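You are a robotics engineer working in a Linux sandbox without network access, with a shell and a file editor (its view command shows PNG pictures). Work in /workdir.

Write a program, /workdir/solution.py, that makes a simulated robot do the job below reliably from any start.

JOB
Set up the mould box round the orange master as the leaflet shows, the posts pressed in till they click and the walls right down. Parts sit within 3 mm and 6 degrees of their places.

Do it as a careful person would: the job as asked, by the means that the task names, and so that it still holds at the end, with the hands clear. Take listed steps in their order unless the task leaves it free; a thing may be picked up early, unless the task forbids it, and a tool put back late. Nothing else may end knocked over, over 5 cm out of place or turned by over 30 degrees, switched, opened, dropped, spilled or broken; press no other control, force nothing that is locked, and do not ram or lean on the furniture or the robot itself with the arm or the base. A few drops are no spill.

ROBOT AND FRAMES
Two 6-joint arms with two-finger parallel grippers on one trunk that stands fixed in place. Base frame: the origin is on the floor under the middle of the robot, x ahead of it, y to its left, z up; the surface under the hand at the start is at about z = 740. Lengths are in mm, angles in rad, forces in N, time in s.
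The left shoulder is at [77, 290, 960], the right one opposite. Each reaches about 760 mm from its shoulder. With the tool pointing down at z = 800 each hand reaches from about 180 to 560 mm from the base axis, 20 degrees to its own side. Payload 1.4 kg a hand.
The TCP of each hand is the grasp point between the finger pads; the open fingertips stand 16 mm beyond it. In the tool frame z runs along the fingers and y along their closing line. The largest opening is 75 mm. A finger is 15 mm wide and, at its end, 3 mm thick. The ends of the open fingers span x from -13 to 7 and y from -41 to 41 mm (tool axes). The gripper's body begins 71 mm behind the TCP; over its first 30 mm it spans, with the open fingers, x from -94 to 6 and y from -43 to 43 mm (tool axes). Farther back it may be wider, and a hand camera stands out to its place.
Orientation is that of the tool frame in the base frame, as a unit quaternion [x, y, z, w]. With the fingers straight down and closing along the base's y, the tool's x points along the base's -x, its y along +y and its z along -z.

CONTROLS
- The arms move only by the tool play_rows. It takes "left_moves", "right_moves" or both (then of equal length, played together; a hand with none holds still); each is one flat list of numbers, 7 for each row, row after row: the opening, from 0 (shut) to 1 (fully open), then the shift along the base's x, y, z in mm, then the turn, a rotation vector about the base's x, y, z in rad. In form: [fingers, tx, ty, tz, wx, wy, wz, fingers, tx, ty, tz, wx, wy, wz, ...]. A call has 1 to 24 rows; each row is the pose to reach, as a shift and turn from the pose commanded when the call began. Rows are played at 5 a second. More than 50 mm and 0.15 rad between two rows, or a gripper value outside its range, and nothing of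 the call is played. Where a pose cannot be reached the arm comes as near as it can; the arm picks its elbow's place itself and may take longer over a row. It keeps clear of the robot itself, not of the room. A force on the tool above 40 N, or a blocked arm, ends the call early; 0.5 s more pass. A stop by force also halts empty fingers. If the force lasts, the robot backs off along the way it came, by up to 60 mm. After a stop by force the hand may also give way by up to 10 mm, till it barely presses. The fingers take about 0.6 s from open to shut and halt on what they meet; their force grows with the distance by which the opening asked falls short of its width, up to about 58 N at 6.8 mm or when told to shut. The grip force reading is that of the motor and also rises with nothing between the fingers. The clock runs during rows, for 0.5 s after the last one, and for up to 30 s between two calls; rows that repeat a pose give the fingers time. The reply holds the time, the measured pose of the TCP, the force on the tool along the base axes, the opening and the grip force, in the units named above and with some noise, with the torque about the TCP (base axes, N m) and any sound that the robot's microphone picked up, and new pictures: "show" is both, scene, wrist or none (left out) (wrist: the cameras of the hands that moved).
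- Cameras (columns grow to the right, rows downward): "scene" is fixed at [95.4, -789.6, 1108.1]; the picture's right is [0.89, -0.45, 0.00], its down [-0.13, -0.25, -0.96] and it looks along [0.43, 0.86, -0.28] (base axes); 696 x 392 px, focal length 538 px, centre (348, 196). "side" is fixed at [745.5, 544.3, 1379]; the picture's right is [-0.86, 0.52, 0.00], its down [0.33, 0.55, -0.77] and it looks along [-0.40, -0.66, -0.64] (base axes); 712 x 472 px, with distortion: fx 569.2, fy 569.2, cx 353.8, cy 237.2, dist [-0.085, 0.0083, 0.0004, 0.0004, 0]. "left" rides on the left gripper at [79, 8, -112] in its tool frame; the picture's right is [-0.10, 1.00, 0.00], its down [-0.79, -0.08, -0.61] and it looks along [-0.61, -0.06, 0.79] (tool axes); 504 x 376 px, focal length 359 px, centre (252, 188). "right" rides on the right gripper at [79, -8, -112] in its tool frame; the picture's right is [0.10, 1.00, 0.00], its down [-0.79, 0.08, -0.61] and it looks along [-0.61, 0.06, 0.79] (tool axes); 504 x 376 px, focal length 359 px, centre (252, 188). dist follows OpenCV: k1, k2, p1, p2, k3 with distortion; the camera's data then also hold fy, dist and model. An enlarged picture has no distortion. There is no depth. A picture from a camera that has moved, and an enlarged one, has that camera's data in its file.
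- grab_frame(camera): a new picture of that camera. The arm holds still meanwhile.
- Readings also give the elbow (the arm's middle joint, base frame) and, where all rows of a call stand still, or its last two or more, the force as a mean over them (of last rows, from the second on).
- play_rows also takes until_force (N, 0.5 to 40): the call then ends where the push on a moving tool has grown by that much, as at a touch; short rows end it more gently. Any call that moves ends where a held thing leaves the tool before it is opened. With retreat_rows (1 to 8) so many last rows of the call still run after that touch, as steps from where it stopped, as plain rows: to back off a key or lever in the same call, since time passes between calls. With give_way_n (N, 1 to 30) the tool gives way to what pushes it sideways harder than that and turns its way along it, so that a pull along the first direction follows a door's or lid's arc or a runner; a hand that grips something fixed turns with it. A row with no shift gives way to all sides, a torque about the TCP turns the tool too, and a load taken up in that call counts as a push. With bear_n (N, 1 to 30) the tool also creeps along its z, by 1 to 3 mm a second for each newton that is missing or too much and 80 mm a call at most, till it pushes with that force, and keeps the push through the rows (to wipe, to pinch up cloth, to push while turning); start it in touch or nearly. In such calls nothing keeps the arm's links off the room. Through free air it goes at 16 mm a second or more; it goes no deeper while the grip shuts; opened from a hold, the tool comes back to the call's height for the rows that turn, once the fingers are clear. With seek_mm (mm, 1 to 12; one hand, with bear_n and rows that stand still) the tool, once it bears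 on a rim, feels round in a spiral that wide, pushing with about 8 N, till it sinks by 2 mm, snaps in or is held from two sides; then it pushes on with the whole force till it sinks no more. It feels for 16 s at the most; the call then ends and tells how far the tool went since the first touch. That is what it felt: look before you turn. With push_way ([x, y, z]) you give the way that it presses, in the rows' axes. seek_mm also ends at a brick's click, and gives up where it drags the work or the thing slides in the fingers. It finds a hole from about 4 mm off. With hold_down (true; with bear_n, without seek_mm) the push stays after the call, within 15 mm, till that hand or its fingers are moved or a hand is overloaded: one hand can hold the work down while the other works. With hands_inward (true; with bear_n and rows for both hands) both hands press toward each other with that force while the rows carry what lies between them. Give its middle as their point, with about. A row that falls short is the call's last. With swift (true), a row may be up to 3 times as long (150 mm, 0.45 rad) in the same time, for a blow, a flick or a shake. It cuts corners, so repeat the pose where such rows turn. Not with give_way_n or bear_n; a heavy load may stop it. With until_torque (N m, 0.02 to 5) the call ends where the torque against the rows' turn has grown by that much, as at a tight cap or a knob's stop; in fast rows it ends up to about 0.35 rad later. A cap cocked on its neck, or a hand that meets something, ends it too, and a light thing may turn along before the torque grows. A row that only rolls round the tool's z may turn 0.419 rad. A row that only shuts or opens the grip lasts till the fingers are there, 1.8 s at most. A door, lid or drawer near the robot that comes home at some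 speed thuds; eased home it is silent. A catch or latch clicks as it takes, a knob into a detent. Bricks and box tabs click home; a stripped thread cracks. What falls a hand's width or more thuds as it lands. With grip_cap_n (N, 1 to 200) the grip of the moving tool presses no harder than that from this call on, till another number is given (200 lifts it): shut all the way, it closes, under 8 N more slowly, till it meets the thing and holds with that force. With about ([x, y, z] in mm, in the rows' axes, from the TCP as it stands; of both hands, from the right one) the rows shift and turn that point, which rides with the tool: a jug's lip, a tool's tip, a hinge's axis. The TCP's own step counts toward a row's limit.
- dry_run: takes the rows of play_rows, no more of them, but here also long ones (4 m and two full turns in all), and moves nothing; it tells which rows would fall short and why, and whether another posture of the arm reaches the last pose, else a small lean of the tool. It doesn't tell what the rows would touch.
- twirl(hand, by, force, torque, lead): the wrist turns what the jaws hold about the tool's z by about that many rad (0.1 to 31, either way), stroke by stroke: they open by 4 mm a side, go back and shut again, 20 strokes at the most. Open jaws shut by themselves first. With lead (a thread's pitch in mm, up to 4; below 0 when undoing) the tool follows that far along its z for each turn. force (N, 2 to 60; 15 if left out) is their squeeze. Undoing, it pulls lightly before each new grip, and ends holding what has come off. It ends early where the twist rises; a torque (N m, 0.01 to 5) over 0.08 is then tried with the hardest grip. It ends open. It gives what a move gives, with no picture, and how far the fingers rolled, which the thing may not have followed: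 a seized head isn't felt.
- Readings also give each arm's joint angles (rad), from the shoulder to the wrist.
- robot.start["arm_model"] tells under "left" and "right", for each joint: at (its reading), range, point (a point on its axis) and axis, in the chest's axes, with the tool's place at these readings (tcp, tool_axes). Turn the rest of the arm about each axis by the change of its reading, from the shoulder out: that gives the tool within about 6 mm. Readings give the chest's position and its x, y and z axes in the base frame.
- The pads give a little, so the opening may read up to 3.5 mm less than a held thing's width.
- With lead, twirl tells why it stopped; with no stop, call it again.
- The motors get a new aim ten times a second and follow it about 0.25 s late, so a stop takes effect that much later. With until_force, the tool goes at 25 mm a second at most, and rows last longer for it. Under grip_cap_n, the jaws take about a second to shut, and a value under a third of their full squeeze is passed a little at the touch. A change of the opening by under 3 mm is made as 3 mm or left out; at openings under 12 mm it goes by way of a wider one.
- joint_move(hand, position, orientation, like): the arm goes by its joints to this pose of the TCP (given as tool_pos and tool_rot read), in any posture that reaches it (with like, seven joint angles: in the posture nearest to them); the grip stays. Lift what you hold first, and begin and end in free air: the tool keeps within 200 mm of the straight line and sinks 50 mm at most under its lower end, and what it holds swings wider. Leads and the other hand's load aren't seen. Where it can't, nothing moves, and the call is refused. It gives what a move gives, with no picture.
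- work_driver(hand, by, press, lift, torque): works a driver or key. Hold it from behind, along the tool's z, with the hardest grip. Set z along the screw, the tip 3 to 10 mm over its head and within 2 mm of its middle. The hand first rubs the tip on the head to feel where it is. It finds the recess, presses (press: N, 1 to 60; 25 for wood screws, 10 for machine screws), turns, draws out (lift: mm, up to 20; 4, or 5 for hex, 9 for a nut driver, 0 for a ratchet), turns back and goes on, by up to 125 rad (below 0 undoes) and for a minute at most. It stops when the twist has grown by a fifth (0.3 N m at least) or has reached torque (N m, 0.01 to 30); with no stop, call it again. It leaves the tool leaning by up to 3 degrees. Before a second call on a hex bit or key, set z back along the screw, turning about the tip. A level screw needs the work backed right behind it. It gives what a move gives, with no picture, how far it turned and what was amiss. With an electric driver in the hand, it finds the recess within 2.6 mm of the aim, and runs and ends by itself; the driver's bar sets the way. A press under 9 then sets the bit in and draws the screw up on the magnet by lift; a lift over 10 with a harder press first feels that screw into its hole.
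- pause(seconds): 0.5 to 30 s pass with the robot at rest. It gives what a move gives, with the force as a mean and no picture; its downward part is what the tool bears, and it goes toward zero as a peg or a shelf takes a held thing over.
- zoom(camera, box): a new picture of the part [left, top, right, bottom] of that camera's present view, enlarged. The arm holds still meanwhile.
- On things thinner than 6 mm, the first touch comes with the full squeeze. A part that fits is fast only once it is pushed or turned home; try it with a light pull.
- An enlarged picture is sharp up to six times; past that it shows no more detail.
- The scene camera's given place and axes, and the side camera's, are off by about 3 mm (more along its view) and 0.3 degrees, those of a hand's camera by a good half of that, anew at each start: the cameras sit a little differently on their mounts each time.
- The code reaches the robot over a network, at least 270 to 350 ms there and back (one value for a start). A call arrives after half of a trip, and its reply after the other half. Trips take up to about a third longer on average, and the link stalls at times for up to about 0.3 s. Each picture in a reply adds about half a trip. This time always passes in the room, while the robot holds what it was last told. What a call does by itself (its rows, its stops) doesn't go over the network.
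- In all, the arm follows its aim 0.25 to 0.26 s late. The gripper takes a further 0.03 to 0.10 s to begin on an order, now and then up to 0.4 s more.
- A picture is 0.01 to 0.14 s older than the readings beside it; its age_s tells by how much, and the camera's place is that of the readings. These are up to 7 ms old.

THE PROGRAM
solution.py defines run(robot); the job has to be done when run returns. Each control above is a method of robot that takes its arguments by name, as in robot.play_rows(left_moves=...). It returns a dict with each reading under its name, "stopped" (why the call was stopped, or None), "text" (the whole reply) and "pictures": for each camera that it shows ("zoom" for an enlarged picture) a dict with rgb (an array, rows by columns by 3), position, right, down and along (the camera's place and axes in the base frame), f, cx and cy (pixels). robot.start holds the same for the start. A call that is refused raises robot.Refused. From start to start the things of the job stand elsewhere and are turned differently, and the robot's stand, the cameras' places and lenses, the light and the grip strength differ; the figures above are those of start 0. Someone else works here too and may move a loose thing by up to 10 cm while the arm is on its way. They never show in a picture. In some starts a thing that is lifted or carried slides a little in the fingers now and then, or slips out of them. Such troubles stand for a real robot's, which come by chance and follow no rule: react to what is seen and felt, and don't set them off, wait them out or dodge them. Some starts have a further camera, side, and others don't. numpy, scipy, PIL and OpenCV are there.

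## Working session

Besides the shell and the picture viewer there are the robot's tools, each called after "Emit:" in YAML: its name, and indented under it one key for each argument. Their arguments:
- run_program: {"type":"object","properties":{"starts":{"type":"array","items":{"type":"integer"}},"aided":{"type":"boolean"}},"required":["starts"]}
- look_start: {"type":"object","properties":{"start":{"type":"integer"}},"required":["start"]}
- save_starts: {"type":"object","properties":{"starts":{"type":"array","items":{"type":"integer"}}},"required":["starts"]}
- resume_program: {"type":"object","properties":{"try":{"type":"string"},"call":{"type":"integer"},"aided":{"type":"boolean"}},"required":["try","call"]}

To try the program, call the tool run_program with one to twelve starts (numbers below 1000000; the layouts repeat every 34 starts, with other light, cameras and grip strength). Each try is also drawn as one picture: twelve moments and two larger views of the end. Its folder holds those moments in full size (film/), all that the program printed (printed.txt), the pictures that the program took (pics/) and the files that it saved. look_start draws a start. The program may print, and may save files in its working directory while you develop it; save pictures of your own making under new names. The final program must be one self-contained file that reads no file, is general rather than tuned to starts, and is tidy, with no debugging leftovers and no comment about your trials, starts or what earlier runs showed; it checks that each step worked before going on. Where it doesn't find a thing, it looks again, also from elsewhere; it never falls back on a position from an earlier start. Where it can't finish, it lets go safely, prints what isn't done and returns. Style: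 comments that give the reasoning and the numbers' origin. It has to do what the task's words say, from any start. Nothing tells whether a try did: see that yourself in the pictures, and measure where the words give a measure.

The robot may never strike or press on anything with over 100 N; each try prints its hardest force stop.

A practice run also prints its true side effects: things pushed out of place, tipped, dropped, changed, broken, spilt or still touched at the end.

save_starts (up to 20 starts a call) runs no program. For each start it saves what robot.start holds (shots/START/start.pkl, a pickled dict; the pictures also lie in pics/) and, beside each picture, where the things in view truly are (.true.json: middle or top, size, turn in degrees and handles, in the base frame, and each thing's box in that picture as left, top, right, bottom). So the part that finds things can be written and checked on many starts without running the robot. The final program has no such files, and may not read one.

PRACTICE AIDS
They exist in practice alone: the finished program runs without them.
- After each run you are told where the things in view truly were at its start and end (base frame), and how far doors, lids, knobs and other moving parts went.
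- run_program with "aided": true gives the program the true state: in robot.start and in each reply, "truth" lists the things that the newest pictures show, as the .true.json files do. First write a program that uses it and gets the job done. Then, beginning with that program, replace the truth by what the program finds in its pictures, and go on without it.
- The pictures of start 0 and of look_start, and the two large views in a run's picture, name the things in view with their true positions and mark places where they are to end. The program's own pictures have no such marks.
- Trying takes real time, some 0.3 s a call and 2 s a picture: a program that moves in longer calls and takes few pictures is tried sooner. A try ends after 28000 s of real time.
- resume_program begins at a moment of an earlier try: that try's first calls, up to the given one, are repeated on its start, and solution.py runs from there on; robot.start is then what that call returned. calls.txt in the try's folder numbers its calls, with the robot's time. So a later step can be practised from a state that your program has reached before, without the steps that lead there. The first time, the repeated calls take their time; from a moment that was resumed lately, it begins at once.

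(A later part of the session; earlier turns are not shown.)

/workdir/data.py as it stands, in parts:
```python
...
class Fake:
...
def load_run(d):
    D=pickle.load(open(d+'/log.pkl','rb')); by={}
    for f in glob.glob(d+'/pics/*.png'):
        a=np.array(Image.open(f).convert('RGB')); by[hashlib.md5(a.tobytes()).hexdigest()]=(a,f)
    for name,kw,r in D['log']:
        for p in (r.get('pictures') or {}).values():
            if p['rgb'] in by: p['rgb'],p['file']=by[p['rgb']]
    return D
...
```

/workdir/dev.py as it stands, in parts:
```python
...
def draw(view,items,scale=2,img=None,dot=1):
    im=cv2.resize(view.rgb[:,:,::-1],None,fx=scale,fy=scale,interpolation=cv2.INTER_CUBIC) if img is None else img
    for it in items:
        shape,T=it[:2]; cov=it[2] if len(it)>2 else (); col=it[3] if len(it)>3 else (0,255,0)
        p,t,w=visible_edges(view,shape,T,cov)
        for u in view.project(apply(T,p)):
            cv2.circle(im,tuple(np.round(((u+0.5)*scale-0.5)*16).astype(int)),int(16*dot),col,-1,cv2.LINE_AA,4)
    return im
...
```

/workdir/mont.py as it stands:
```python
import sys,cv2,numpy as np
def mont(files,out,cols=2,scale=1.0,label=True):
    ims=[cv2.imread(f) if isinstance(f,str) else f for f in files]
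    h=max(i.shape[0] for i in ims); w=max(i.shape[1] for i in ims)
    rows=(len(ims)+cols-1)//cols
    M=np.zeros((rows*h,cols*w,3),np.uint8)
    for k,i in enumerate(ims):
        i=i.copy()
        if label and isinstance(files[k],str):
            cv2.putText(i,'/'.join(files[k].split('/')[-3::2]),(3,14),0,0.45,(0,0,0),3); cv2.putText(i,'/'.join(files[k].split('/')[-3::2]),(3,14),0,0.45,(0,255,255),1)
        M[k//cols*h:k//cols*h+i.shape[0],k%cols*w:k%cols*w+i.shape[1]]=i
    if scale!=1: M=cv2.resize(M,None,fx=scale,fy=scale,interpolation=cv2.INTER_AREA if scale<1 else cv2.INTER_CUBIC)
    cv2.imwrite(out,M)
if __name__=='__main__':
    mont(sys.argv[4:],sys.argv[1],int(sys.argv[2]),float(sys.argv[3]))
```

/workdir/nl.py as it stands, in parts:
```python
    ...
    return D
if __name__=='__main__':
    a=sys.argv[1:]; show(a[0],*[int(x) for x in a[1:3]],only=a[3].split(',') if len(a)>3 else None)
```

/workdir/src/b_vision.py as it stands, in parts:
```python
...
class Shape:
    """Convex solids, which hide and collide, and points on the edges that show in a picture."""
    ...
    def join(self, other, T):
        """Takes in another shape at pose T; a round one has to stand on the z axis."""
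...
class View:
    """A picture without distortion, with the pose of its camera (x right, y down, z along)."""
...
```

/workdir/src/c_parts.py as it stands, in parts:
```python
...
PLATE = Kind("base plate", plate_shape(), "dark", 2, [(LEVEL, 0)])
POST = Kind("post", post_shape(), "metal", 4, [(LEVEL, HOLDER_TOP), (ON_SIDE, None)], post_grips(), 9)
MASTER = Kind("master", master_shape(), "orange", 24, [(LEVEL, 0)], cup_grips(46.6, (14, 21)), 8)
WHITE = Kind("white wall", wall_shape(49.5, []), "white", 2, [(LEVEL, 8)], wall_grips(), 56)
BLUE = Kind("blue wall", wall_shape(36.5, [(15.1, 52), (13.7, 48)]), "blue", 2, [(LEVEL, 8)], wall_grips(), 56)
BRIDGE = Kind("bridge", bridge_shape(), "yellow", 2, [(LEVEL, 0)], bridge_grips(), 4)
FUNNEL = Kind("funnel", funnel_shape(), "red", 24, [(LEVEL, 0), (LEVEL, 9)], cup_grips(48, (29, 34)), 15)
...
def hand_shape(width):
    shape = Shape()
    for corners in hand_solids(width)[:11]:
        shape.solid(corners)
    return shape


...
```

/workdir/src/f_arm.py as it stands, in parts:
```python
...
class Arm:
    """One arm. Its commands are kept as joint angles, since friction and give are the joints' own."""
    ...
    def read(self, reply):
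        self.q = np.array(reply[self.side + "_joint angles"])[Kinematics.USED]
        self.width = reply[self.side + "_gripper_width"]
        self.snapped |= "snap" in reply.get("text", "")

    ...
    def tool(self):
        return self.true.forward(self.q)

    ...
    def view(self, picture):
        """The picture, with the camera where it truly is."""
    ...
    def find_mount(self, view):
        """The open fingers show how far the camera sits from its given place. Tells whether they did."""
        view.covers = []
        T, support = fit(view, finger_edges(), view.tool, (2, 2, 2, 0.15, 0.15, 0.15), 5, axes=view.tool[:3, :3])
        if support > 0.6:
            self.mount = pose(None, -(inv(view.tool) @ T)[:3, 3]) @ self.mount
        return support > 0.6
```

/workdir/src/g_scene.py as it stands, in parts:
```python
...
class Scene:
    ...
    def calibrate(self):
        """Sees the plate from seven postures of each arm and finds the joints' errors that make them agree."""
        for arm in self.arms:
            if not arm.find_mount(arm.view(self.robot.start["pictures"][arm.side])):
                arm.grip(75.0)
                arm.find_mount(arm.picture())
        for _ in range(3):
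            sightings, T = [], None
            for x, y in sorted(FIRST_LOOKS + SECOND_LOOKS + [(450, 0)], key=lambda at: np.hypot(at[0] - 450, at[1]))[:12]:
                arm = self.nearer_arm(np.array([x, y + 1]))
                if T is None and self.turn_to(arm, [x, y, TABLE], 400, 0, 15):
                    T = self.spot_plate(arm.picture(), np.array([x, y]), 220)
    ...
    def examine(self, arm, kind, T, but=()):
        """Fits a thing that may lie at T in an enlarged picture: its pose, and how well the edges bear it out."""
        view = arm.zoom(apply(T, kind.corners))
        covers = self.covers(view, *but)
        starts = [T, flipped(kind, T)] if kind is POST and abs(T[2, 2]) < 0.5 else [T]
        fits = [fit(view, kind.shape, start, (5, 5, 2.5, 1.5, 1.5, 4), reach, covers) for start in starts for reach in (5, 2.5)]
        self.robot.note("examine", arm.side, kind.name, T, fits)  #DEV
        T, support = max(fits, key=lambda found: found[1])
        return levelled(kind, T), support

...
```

```bash
cd /workdir && python3 nl.py runs/013_start40 335 999 move,take,near,gripped,hover,sunk0,sunk,pressed,placed | cut -c1-110; f=""; for s in 65 59 60 40; do echo == $s; python3 nl.py runs/013_start$s | tail -7; f="$f $(ls runs/013_start$s/pics/*_zoom.png | sort -t/ -k4 | tail -1) $(ls runs/013_start$s/pics/*_left.png runs/013_start$s/pics/*_right.png | sort -t/ -k4 | tail -1)"; done; python3 mont.py pics/m.png 4 0.8 $f
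```

```text
336 near 0.81 [-0.1  0.1  1.5]
338 gripped 19.3 [ 0.8  0.8  0.6  0.  -0.3  0.4]
345 pressed [ 1.7 -0.6  0.9  0.1 -0.1 -0.2] True
351 placed post 0.81 [ 0.1  0.5  0.8  0.1 -0.3 -0.2]
351 move master left 1.7 tilt 20 [0. 0.]
355 take left master [-0.1  0.5 -0.4 -0.  -0.  -0. ] 64.6
357 near 0.69 [-1.5 -3.1  0. ]
359 gripped 45.8 [-0.2  0.3  0.4 -0.1 -0.3  0. ]
367 hover [-3.8  1.3 -0.3 -0.   0.3 -0. ]
374 hover [-0.4  0.4 -0.2 -1.1 -0.4  0.5]
375 sunk0 [-2.8  1.   5.3 -1.5 -0.3  9.1]
378 sunk [-1.9  0.5  0.6 -0.1  0.3  0.3]
383 pressed [-1.4  1.2  0.4  0.   0.3  0. ] False
389 placed master 0.79 [-0.3  0.2  0.9 -0.2 -0.1 -0. ]
389 move white wall right 2.6 tilt 12 [  0. -42.]
395 take right white wall [-3.1 -2.2 -0.9 -0.   0.  -0.1] 23.0
397 near 0.83 [1.3 0.9 0.6]
399 gripped 4.1 [ 1.3  0.8  2.4  0.2 -0.3  0.1]
407 hover [-2.1 -2.2 -0.9 -0.1 -0.1  0.3]
412 hover [-1.5  1.2 -0.4  0.7 -0.6  0.2]
416 hover [-1.   1.4 -0.4  0.7 -0.7  0.1]
420 hover [ 0.3 -0.5 -0.5  0.4 -0.9  0.2]
421 sunk0 [ 1.3  0.2 59.4  0.9 -1.8  0.1]
424 sunk [ 2.1  0.9 61.6  0.6 -1.1  0.1]
427 hover [-1.3 -1.7 -0.7 -0.   0.1  0. ]
434 hover [-1.5 -0.  -0.4  0.2  0.1  0.3]
440 hover [ 0.5  1.  -0.2  0.4 -0.3  0.2]
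441 sunk0 [ 1.6  1.6 60.5  0.8 -0.8 -0. ]
444 sunk [ 2.1  1.5 62.   0.6 -1.3 -0. ]
447 hover [-0.8 -1.5 -1.1 -0.2  0.  -0.1]
450 hover [ 0.8 -1.8 -0.9 -0.2 -0.  -0.2]
453 hover [ 0.2 -1.2 -0.7 -0.2  0.1 -0.1]
454 sunk0 [-0.9 -1.3 51.9 -0.2  0.6 -0.2]
457 sunk [-1.5 -0.1 39.4 -0.2  0.8  0.2]
462 pressed [ 1.  -0.3  4.3  0.1 -0.5 -0.3] False
468 placed white wall 0.87 [ 0.   0.1  0.4  0.1 -0.   0.1]
468 move white wall left 3.0 tilt 36 [ 0. 42.]
473 take left white wall [ 3.6 -3.3  2.3 -0.   0.  -0.1] 23.0
475 near 0.65 [0.2 2.4 0.7]
477 gripped 3.9 [ 1.9  0.2  1.3 -0.  -0.1  0.1]
485 hover [-2.3  2.2 -0.2  0.1  0.1  0.1]
492 hover [-0.2  1.2 -0.2 -0.3  0.1  0.2]
493 sunk0 [-0.6  1.3 54.1 -0.3  0.1  0.5]
496 sunk [-2.   0.5 39.8 -0.5  0.3 -0. ]
502 pressed [-12.5   0.4   1.2  -0.8   4.9  -1. ] False
508 placed white wall 0.86 [ 0.1 -0.4 -0.9 -0.5 -0.3 -0.1]
508 move blue wall left 3.9 tilt 36 [55.  0.]
512 take left blue wall [ 5.1 -7.5  0.9 -0.   0.  -0.5] 23.0
514 near 0.78 [-0.1  3.1  3.1]
516 gripped 3.9 [ 0.5 -0.6 -0.  -0.1 -0.1 -0.1]
524 hover [-4.5  3.4  0.7 -0.1  0.1  0.3]
529 hover [ 1.6 -1.9 -0.4 -0.6 -0.7 -0.5]
536 hover [-0.2 -1.  -0.7 -0.4 -0.9  0.4]
537 sunk0 [ 0.4  0.2 54.  -0.6 -1.4  0.4]
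540 sunk [-1.7 -0.8 39.4 -0.4  1.4 -0.3]
546 pressed [-13.3  -0.1   1.   -0.2   6.1  -1.3] False
552 placed blue wall 0.75 [ 0.1  0.7  0.  -0.2  0.1 -0. ]
552 move blue wall right 2.1 tilt 12 [-55.   0.]
557 take right blue wall [-2.  -1.2 -0.5 -0.   0.  -0.1] 23.0
559 near 0.76 [ 0.8 -1.7  1.1]
561 gripped 4.1 [ 0.3 -0.4  0.8 -0.1  0.  -0.1]
570 hover [ 0.9 -0.5 -0.7 -0.1 -0.2 -0.5]
571 sunk0 [-0.2  0.7 50.9  0.2 -0.1 -0.2]
574 sunk [-0.1  0.9 38.7  0.4  0.7  0.3]
579 pressed [ 1.2  0.3 -0.4 -0.4  0.1  0.7] False
585 placed blue wall 0.74 [-0.1  0.6 -0.8  0.1  0.1  0.3]
585 move bridge right 5.1 tilt 30 [0. 0.]
589 take right bridge [ 0.6  0.1 -1.2  0.   0.   0.1] 44.0
591 near 0.89 [0.1 0.5 0.5]
593 gripped 25.3 [ 0.3  1.1  2.9  0.1 -0.1  0. ]
602 hover [-1.8 -2.5 -0.2 -0.1  0.3 -0.1]
609 hover [-0.7 -0.3 -0.1  0.   0.3  0.1]
610 sunk0 [0.9 0.5 9.1 0.6 0.1 0.1]
613 sunk [ 1.1  0.4  9.7  0.4  0.  -0. ]
616 hover [-0.1 -0.1  0.1  0.   0.   0.1]
617 sunk0 [ 0.7  1.1  8.6  0.2 -0.5  0.1]
620 sunk [ 1.7  0.6 10.8  0.2 -0.6 -0. ]
623 hover [ 0.3 -0.2  0.1 -0.1 -0.1  0.1]
624 sunk0 [ 1.3  1.4  9.8  0.3 -0.6  0.1]
627 sunk [ 1.1  1.  10.1  0.3 -0.4  0.1]
630 hover [ 0.3 -0.8  0.1 -0.   0.1  0.1]
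631 sunk0 [ 0.8  1.5  9.3  0.4 -0.3  0.2]
634 sunk [ 1.7  1.1 10.   0.3 -0.3  0.2]
637 hover [ 0.5 -0.5 -0.   0.   0.1 -0. ]
638 sunk0 [ 2.   0.8  9.3  0.5 -0.5 -0. ]
641 sunk [ 2.2  0.8 11.   0.6 -0.5  0.1]
== 65
358 landed [-0.3 -1.5 -1.6 -0.   0.1  0. ]
359 gripped 45.8 [-0.2 -0.9 -1.2  0.2  0.1  0. ]
361 held master 0.81 [-0.1  0.2 -0.4 -0.3  0.6  0.2]
364 held master 0.79 [-0.1  0.   0.  -0.  -0.1  0. ]
365 plate l 0.55 [ 1.4 -1.8 -2.  -0.4 -0.6 -0.3]
367 held master 0.13 [ 0.   0.2  1.1 -0.1 -1.   0.1]
368 held master 0.22 [ 9.   1.4 -0.4 -0.4 12.4  0.4]
== 59
325 held post 0.70 [ 0.3  0.  -0.4 -0.  -0.  -0. ]
326 plate l 0.72 [ 0.5  0.1  0.3 -0.1 -0.   0.1]
326 hover [-1.5 -1.5 -0.6  0.1 -1.5  0.5]
332 sunk0 [ 0.1 -0.3  5.4  0.6 -2.6  0.2]
333 press 2 [ 0.8 -0.1  0.8  0.1 -0.4 -0.3] [-2.0, 2.0, 3.9] []
334 held post 0.00 [ 0. -0.  0. -0.  0. -0.]
335 held post 0.00 [ 0.  0.  0. -0.  0. -0.]
== 60
373 landed [ 1.6 -0.9  1.2 -0.  -0.6  0.1]
374 gripped 18.9 [ 2.2 -0.7  1.8 -0.  -0.4  0.1]
376 held post 0.83 [-1.7  0.1 -0.8  0.3 -0.2  0.6]
379 held post 0.85 [-0.  -0.1 -0.   0.   0.1 -0.1]
380 plate r 0.75 [-2.8 -1.5 -1.8 -0.  -0.   0.3]
383 held post 0.76 [-0.  -0.   0.2  0.   0.2 -0.1]
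384 plate r 0.28 [ 2.4  3.7 -1.8 -0.2 -0.4  0.9]
== 40
637 plate r 0.60 [ 0.8  0.4  2.4  0.1 -0.2  0. ]
637 hover [ 0.5 -0.5 -0.   0.   0.1 -0. ]
638 sunk0 [ 2.   0.8  9.3  0.5 -0.5 -0. ]
639 press 2 [ 1.5  0.8  8.7  0.5 -0.4  0.1] [-2.1, -2.0, 8.2] []
640 held bridge 0.62 [ 0.   0.  -0.  -0.   0.1  0. ]
641 plate r 0.65 [-1.  -0.1 -2.3 -0.1  0.2  0.1]
641 sunk [ 2.2  0.8 11.   0.6 -0.5  0.1]
```

View /workdir/pics/m.png

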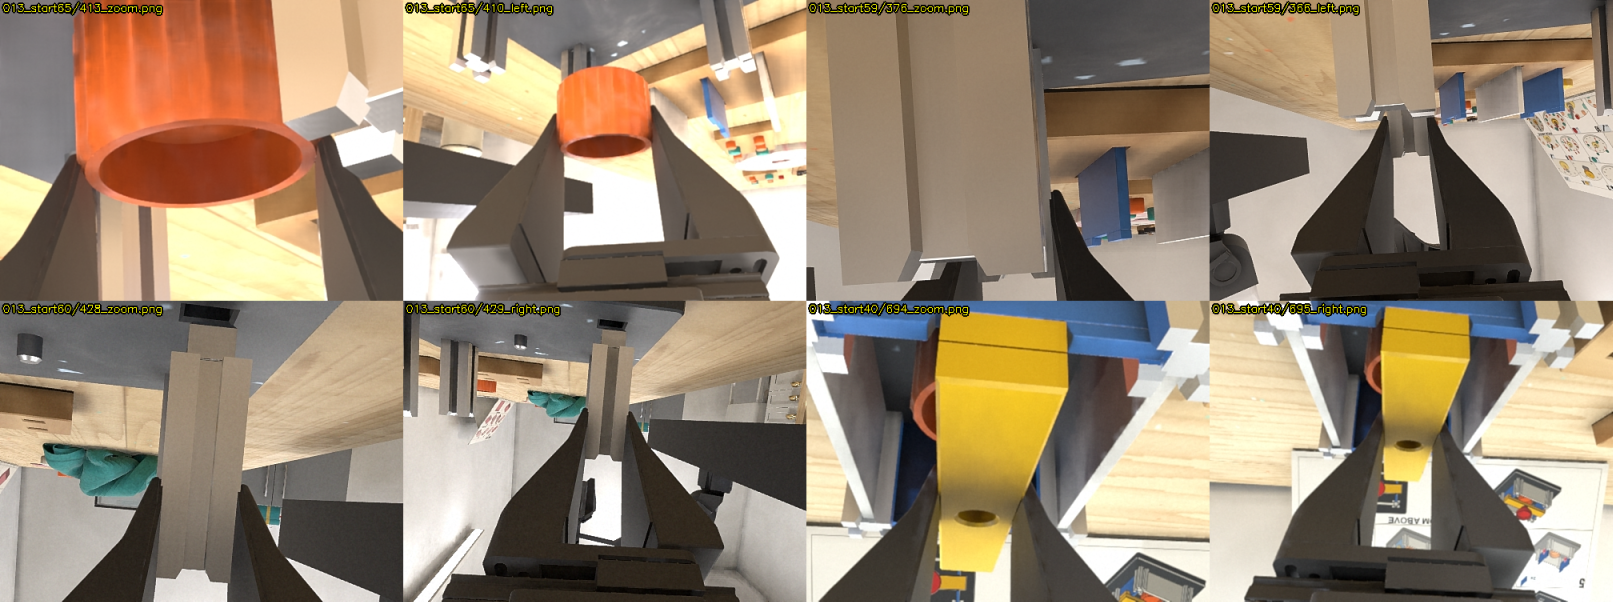

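```bash
cd /workdir && cat > ov.py <<'E'
# ov.py RUN idx... : overlays of the fits noted at these calls
from data import *
KINDS={k.name:k for k in (PLATE,POST,MASTER,WHITE,BLUE,BRIDGE,FUNNEL)}
def mounts(D):
    st=D['log'][0][2]; out={}
    for s in ('left','right'):
        a=Arm(Fake(st),s); a.find_mount(a.view(st['pictures'][s])); out[s]=a
    return out
def width_at(D,i,side):
    while side+'_gripper_width' not in D['log'][i][2]: i-=1
    return D['log'][i][2][side+'_gripper_width']
def view_at(D,A,i,side,tool):
    p=list(D['log'][i][2]['pictures'].values())[0]; v=View(p); v.tool=tool; v.pose=tool@A[side].mount
    v.covers=[(hand_shape(round(width_at(D,i,side))),tool,1.5)]; return v
def assembly(built):
    sh=Shape(); sh.join(PLATE.shape,np.eye(4))
    for n,P in built: sh.join(KINDS[n].shape,P)
    return sh
def overlay(D,A,i,scale=1.5):
    ns=[n for n in D['notes'] if n[0]==i and n[1] in('held','plate','examine')]
    if not ns:
        p=list(D['log'][i][2]['pictures'].values())[0]; im=cv2.resize(p['rgb'][:,:,::-1],None,fx=scale,fy=scale); s=''
    else:
        n=ns[-1]
        if n[1]=='held':
            v=view_at(D,A,i,n[2],n[7]); im=draw(v,[(KINDS[n[3]].shape,n[7]@n[6],v.covers)],scale); s=n[4]
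        elif n[1]=='plate':
            v=view_at(D,A,i,n[2],n[6]); im=draw(v,[(assembly(n[7]),n[5],v.covers)],scale); s=n[3]
        else:
            v=view_at(D,A,i,n[2],n[6]); T,s=max(n[5],key=lambda f:f[1]); im=draw(v,[(KINDS[n[3]].shape,T,v.covers)],scale)
        s='%.2f'%s
    for w,c in((3,(0,0,0)),(1,(0,255,255))): cv2.putText(im,'%d %s'%(i,s),(4,18),0,0.6,c,w)
    return im
if __name__=='__main__':
    ims=[]
    for a in sys.argv[1:]:
        if a.startswith('runs'): D=load_run(a); A=mounts(D)
        else: ims.append(overlay(D,A,int(a),1.3 if len(sys.argv)<9 else 1))
    mont(ims,'pics/m.png',2 if len(ims)<5 else 3)
E
sed -i 's/self.robot.note("examine", arm.side, kind.name, T, fits)/self.robot.note("examine", arm.side, kind.name, T, fits, view.tool)/' src/g_scene.py
python3 nl.py runs/013_start40 593 602; python3 nl.py runs/013_start40 496 502; python3 ov.py runs/013_start40 595 599 601 602 501 502; python3 -c "
import pickle
D=pickle.load(open('runs/013_start65/log.pkl','rb'))
for i in range(359,369):
  n,kw,r=D['log'][i]; print(i,n,r.get('left_tool_pos'),r.get('left_gripper_width'),r.get('left_wrist_force'),r.get('left_finger_force'),[(t['centre'],t['tilt']) for t in r['truth'] if 'master' in t['name']],r['text'].split('\n')[-1])"
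```

```text
593 gripped 25.3 [ 0.3  1.1  2.9  0.1 -0.1  0. ]
595 held bridge 0.61 [ 2.3 -0.6 -5.6  0.6 -0.8 -0.2]
598 held bridge 0.60 [ 0.5 -0.4 -1.1  0.4  0.2 -0. ]
599 plate r 0.67 [-3.5 -0.7 -1.6 -0.3  0.2 -0.1]
601 held bridge 0.62 [ 0.  -0.  -0.1  0.   0.   0. ]
602 plate r 0.63 [-0.   0.   0.1 -0.2  0.1 -0. ]
602 hover [-1.8 -2.5 -0.2 -0.1  0.3 -0.1]
496 plate l 0.63 [-1.3 -1.6 -0.5  0.2 -0.1 -0. ]
496 sunk [-2.   0.5 39.8 -0.5  0.3 -0. ]
497 press 0 [-0.5 -0.3  0.1 -0.5  0.1  0.1] [1.0, 0.3, 1.5] []
498 press 3 [-1.5 -0.1 -1.  -0.2  0.2 -0. ] [-1.5, 1.5, 4.1] []
500 held white wall 0.00 [ 0.  0.  0.  0. -0.  0.]
501 held white wall 0.73 [ 9.3  0.1 -8.1  0.9  4.9  0.6]
502 plate l 0.59 [ 0.3 -0.4  0.2  0.   0.   0.2]
502 pressed [-12.5   0.4   1.2  -0.8   4.9  -1. ] False
359 play_rows [639.4, 168.9, 770.7] 45.8 [-2.0, 1.3, 0.0] 55.0 [([643.0, 172.0, 756.0], 0)] chest axes: [[1.0, 0.0, 0.0], [0.0, 1.0, 0.0], [0.0, 0.0, 1.0]]
360 play_rows [634.7, 170.4, 777.7] 45.8 [-1.2, 0.9, -2.0] 54.6 [([638.0, 173.0, 762.0], 1)] chest axes: [[1.0, 0.0, 0.0], [0.0, 1.0, 0.0], [0.0, 0.0, 1.0]]
361 zoom None None None None [([638.0, 173.0, 762.0], 1)] 2.63 times; it has an f, cx and cy of its own
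362 play_rows [475.7, -10.8, 872.8] 45.8 [4.4, -1.3, -0.1] 54.6 [([476.0, -6.0, 859.0], 6)] chest axes: [[1.0, 0.0, 0.0], [0.0, 1.0, 0.0], [0.0, 0.0, 1.0]]
363 play_rows [424.5, -48.1, 853.3] 45.8 [-3.5, 2.0, 0.5] 54.6 [([424.0, -43.0, 841.0], 1)] chest axes: [[1.0, 0.0, 0.0], [0.0, 1.0, 0.0], [0.0, 0.0, 1.0]]
364 zoom None None None None [([424.0, -43.0, 841.0], 1)] 2.67 times; it has an f, cx and cy of its own
365 grab_frame None None None None [([424.0, -43.0, 841.0], 1)] taken
366 play_rows [427.3, -52.5, 800.4] 44.4 [3.4, -1.2, 4.1] 54.7 [([427.0, -47.0, 772.0], 1)] chest axes: [[1.0, 0.0, 0.0001], [0.0, 1.0, 0.0], [-0.0001, 0.0, 1.0]]
367 zoom None None None None [([427.0, -47.0, 772.0], 1)] 2.65 times; it has an f, cx and cy of its own
368 zoom None None None None [([427.0, -47.0, 772.0], 1)] 2.65 times; it has an f, cx and cy of its own
```

View /workdir/pics/m.png

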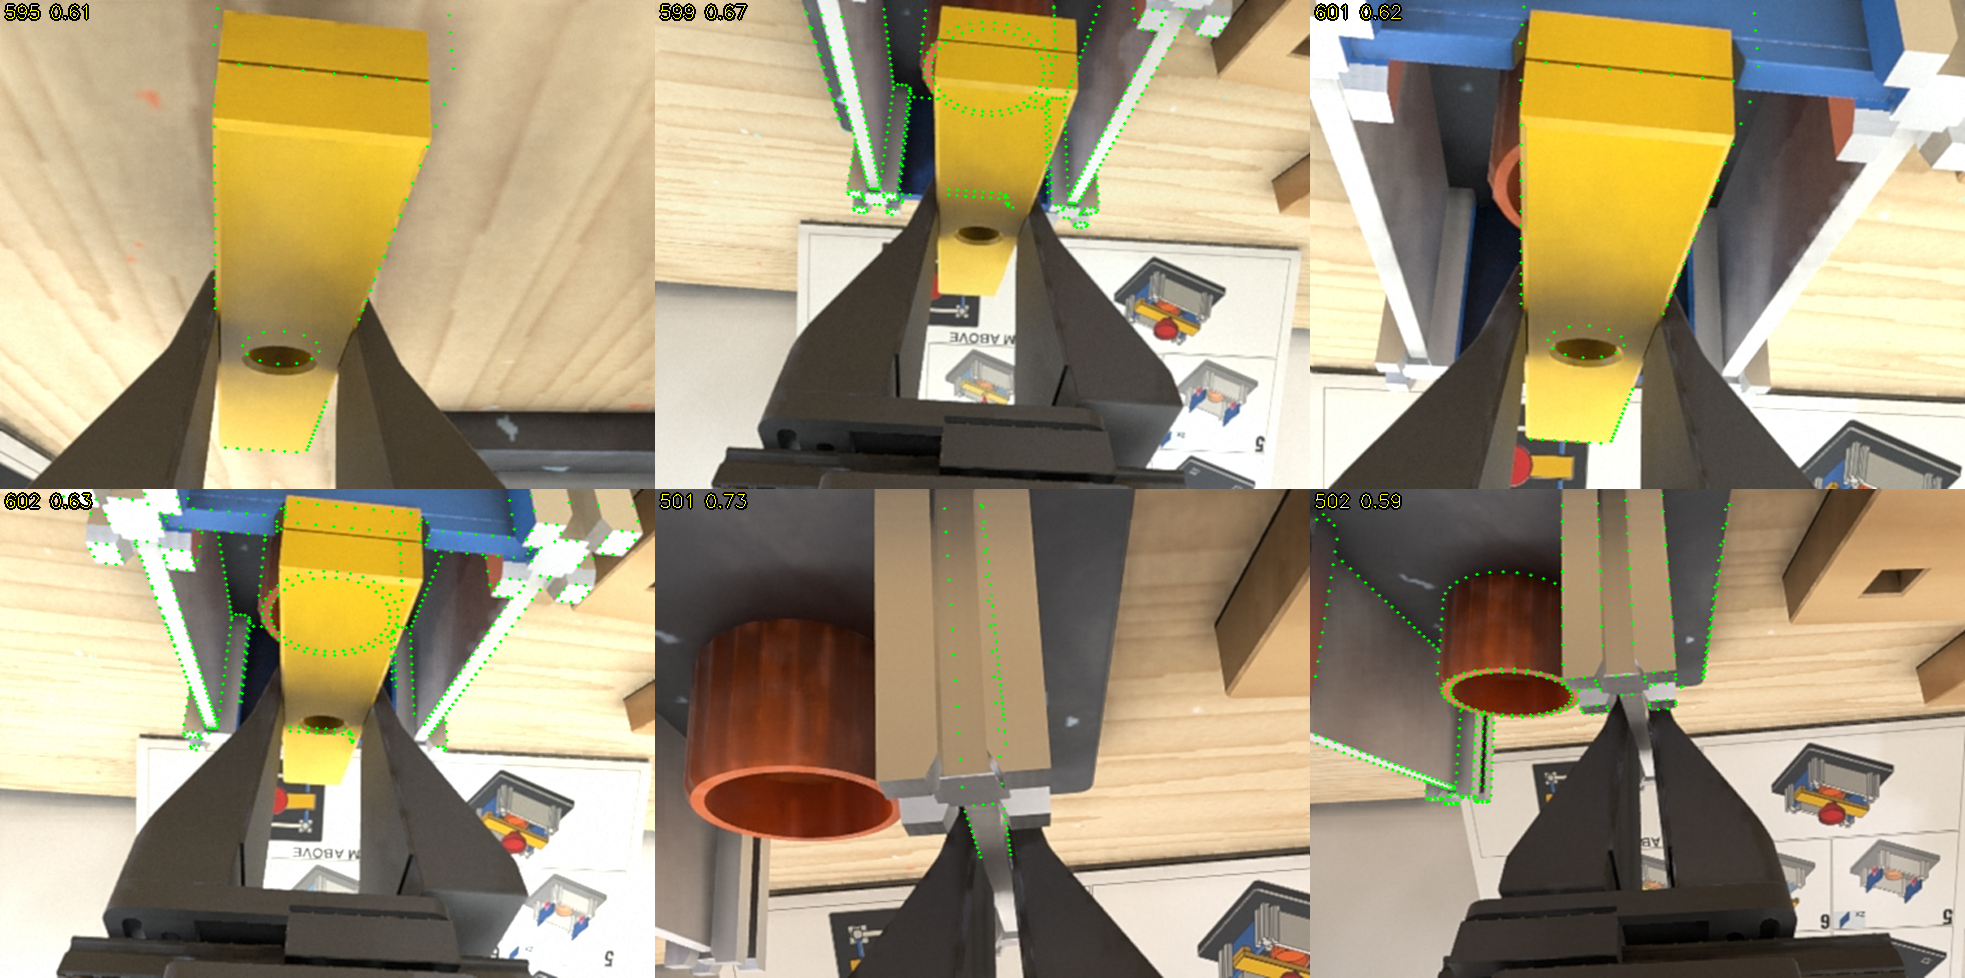

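```bash
cd /workdir && python3 nl.py runs/013_start40 399 408 held,gripped; python3 nl.py runs/013_start40 477 486 held,gripped;  python3 nl.py runs/013_start40 516 525 held,gripped; python3 nl.py runs/013_start40 561 571 held,gripped; python3 - <<'E'
import pickle,glob,numpy as np
np.set_printoptions(precision=0,suppress=True)
def d(st,s):
    o='%3s'%s
    for c in ('scene','side'):
        p=st['pictures'].get(c)
        if p is None: continue
        v=np.array(p['position'])-[430,0,780]; R=np.array([p['right'],p['down'],p['along']]); l=R@-v; u=np.array([p['cx'],p['cy']])+p['f']*l[:2]/l[2]
        o+=' | %s d%4.0f az%4.0f el%3.0f %.1fpx/mm at %s'%(c,np.linalg.norm(v),np.degrees(np.arctan2(v[1],v[0])),np.degrees(np.arcsin(v[2]/np.linalg.norm(v))),6*p['f']/l[2],(100*u/np.array(p['rgb'].shape[1::-1] if hasattr(p['rgb'],'shape') else [2*p['cx'],2*p['cy']])))
    print(o)
for s in range(34): d(pickle.load(open('shots/%d/start.pkl'%s,'rb')),s)
for f in sorted(glob.glob('runs/01[03]_*/log.pkl'))[:8]: d(pickle.load(open(f,'rb'))['log'][0][2],f.split('start')[1][:2])
E
```

```text
399 gripped 4.1 [ 1.3  0.8  2.4  0.2 -0.3  0.1]
401 held white wall 0.71 [-1.5 -0.  -2.5 -0.1 -1.3  0.2]
403 held white wall 0.75 [ 0.7 -0.3 -3.8 -0.1 -0.8  0.1]
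406 held white wall 0.77 [ 0.3 -0.  -1.3 -0.  -0.2 -0. ]
477 gripped 3.9 [ 1.9  0.2  1.3 -0.  -0.1  0.1]
479 held white wall 0.82 [ 0.7 -0.1 -1.9  0.2  1.2 -0. ]
481 held white wall 0.81 [-0.7  0.   1.  -0.2 -0.4  0.1]
484 held white wall 0.81 [-0.2  0.  -0.1 -0.  -0.2 -0.1]
516 gripped 3.9 [ 0.5 -0.6 -0.  -0.1 -0.1 -0.1]
518 held blue wall 0.82 [ 1.   0.1 -1.5 -0.3  1.1  0. ]
520 held blue wall 0.79 [-2.9 -0.2  0.6  0.1 -2.3 -0.3]
523 held blue wall 0.77 [ 0.2  0.  -0.2  0.   0.  -0. ]
561 gripped 4.1 [ 0.3 -0.4  0.8 -0.1  0.  -0.1]
563 held blue wall 0.67 [-1.1  0.2  1.7  0.   0.6 -0.4]
566 held blue wall 0.72 [-1.2 -0.3 -1.7  0.  -1.6  0.5]
569 held blue wall 0.71 [ 0.1  0.  -0.5 -0.1 -0.1  0.1]
  0 | scene d 918 az-113 el 21 3.5px/mm at [45. 61.] | side d 869 az  60 el 44 3.9px/mm at [49. 58.]
  1 | scene d 864 az-103 el 20 3.8px/mm at [49. 68.] | side d 930 az 101 el 43 3.3px/mm at [48. 55.]
  2 | scene d1023 az  93 el 30 3.2px/mm at [58. 55.] | side d1061 az-125 el 58 3.3px/mm at [52. 63.]
  3 | scene d1164 az-115 el 22 2.8px/mm at [50. 62.] | side d 936 az -64 el 62 3.3px/mm at [44. 57.]
  4 | scene d1340 az 115 el 26 2.4px/mm at [51. 49.] | side d1023 az-104 el 50 3.5px/mm at [52. 64.]
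  5 | scene d1189 az 117 el 22 2.7px/mm at [46. 62.] | side d 942 az -69 el 36 3.6px/mm at [57. 52.]
  6 | scene d1182 az-114 el 18 2.7px/mm at [53. 61.] | side d1056 az  84 el 45 3.2px/mm at [51. 52.]
  7 | scene d 816 az-119 el 24 4.0px/mm at [50. 70.] | side d 829 az -45 el 47 3.9px/mm at [48. 61.]
  8 | scene d 926 az 111 el 28 3.5px/mm at [49. 51.] | side d 960 az  65 el 44 3.0px/mm at [48. 48.]
  9 | scene d1366 az 117 el 24 2.4px/mm at [50. 55.] | side d 881 az -69 el 43 3.8px/mm at [50. 58.]
 10 | scene d 890 az-106 el 22 3.6px/mm at [51. 64.] | side d 963 az  43 el 59 3.2px/mm at [52. 51.]
 11 | scene d 957 az 124 el 28 3.5px/mm at [67. 62.] | side d 906 az -40 el 61 3.4px/mm at [43. 57.]
 12 | scene d1026 az-103 el 20 3.2px/mm at [41. 64.] | side d1096 az-115 el 59 3.2px/mm at [42. 62.]
 13 | scene d 940 az-126 el 31 3.5px/mm at [51. 65.] | side d 981 az  76 el 39 3.0px/mm at [46. 50.]
 14 | scene d1386 az 119 el 24 2.3px/mm at [51. 55.] | side d 914 az -64 el 59 3.2px/mm at [51. 59.]
 15 | scene d 975 az  75 el 23 3.3px/mm at [45. 57.] | side d2158 az-139 el 44 1.6px/mm at [49. 56.]
 16 | scene d 964 az 108 el 21 3.4px/mm at [54. 58.] | side d1010 az -84 el 40 3.5px/mm at [47. 62.]
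 17 | scene d1073 az 121 el 20 3.0px/mm at [60. 60.] | side d1050 az-121 el 58 2.5px/mm at [52. 49.]
 18 | scene d 871 az 121 el 19 3.7px/mm at [52. 59.] | side d 919 az  81 el 45 3.2px/mm at [47. 52.]
 19 | scene d1244 az-109 el 19 2.6px/mm at [43. 60.] | side d1068 az 109 el 54 3.3px/mm at [47. 62.]
 20 | scene d1034 az 123 el 18 3.1px/mm at [46. 61.] | side d1373 az  74 el 33 2.6px/mm at [52. 56.]
 21 | scene d 911 az 102 el 20 3.5px/mm at [52. 53.] | side d1016 az -92 el 51 3.5px/mm at [50. 62.]
 22 | scene d 876 az 100 el 30 3.3px/mm at [49. 56.] | side d1011 az -55 el 47 3.5px/mm at [46. 55.]
 23 | scene d 980 az  99 el 23 3.3px/mm at [49. 56.] | side d1034 az -92 el 43 3.4px/mm at [51. 59.]
 24 | scene d1259 az-116 el 27 2.6px/mm at [53. 58.] | side d 929 az  91 el 41 3.4px/mm at [48. 56.]
 25 | scene d1392 az 112 el 16 2.3px/mm at [54. 60.] | side d1267 az-117 el 35 2.8px/mm at [52. 55.]
 26 | scene d1002 az 125 el 18 3.2px/mm at [52. 62.] | side d 936 az -59 el 60 3.3px/mm at [50. 54.]
 27 | scene d1017 az-111 el 20 3.2px/mm at [47. 61.] | side d1087 az -96 el 52 3.2px/mm at [46. 50.]
 28 | scene d 991 az 109 el 24 3.3px/mm at [56. 46.] | side d1039 az-107 el 52 3.4px/mm at [53. 65.]
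 29 | scene d 837 az 100 el 24 3.7px/mm at [49. 58.] | side d1026 az -62 el 43 3.4px/mm at [51. 52.]
 30 | scene d 923 az  96 el 25 3.4px/mm at [53. 51.] | side d1007 az-134 el 53 2.7px/mm at [52. 53.]
 31 | scene d1286 az 119 el 17 2.5px/mm at [54. 63.] | side d 991 az  84 el 40 3.6px/mm at [52. 61.]
 32 | scene d1391 az 101 el 22 2.3px/mm at [56. 55.] | side d1080 az  92 el 51 2.9px/mm at [56. 48.]
 33 | scene d1263 az 107 el 24 2.6px/mm at [51. 55.] | side d1047 az-129 el 54 2.7px/mm at [51. 43.]
 47 | scene d 929 az-115 el 30 3.5px/mm at [46. 65.] | side d1050 az  73 el 39 3.1px/mm at [46. 51.]
 48 | scene d1163 az-114 el 19 2.8px/mm at [52. 65.] | side d1028 az  53 el 54 2.6px/mm at [48. 49.]
 49 | scene d 831 az-102 el 25 3.9px/mm at [51. 61.] | side d1764 az 128 el 55 2.0px/mm at [51. 51.]
 50 | scene d1339 az 116 el 24 2.4px/mm at [56. 56.] | side d1008 az  70 el 51 2.8px/mm at [46. 43.]
 51 | scene d 954 az-124 el 23 3.4px/mm at [55. 72.] | side d1126 az  76 el 38 2.6px/mm at [46. 40.]
 52 | scene d1329 az  72 el 23 2.4px/mm at [50. 58.] | side d1411 az-118 el 58 2.4px/mm at [50. 49.]
 53 | scene d1271 az-124 el 25 2.5px/mm at [48. 58.] | side d1052 az  71 el 46 3.3px/mm at [50. 57.]
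 54 | scene d1279 az 125 el 21 2.5px/mm at [48. 59.] | side d 922 az  63 el 46 3.4px/mm at [47. 54.]
```

```bash
cd /workdir && python3 ov.py runs/013_start40 401 406 423 479 495 563
```

```text
(no output)
```

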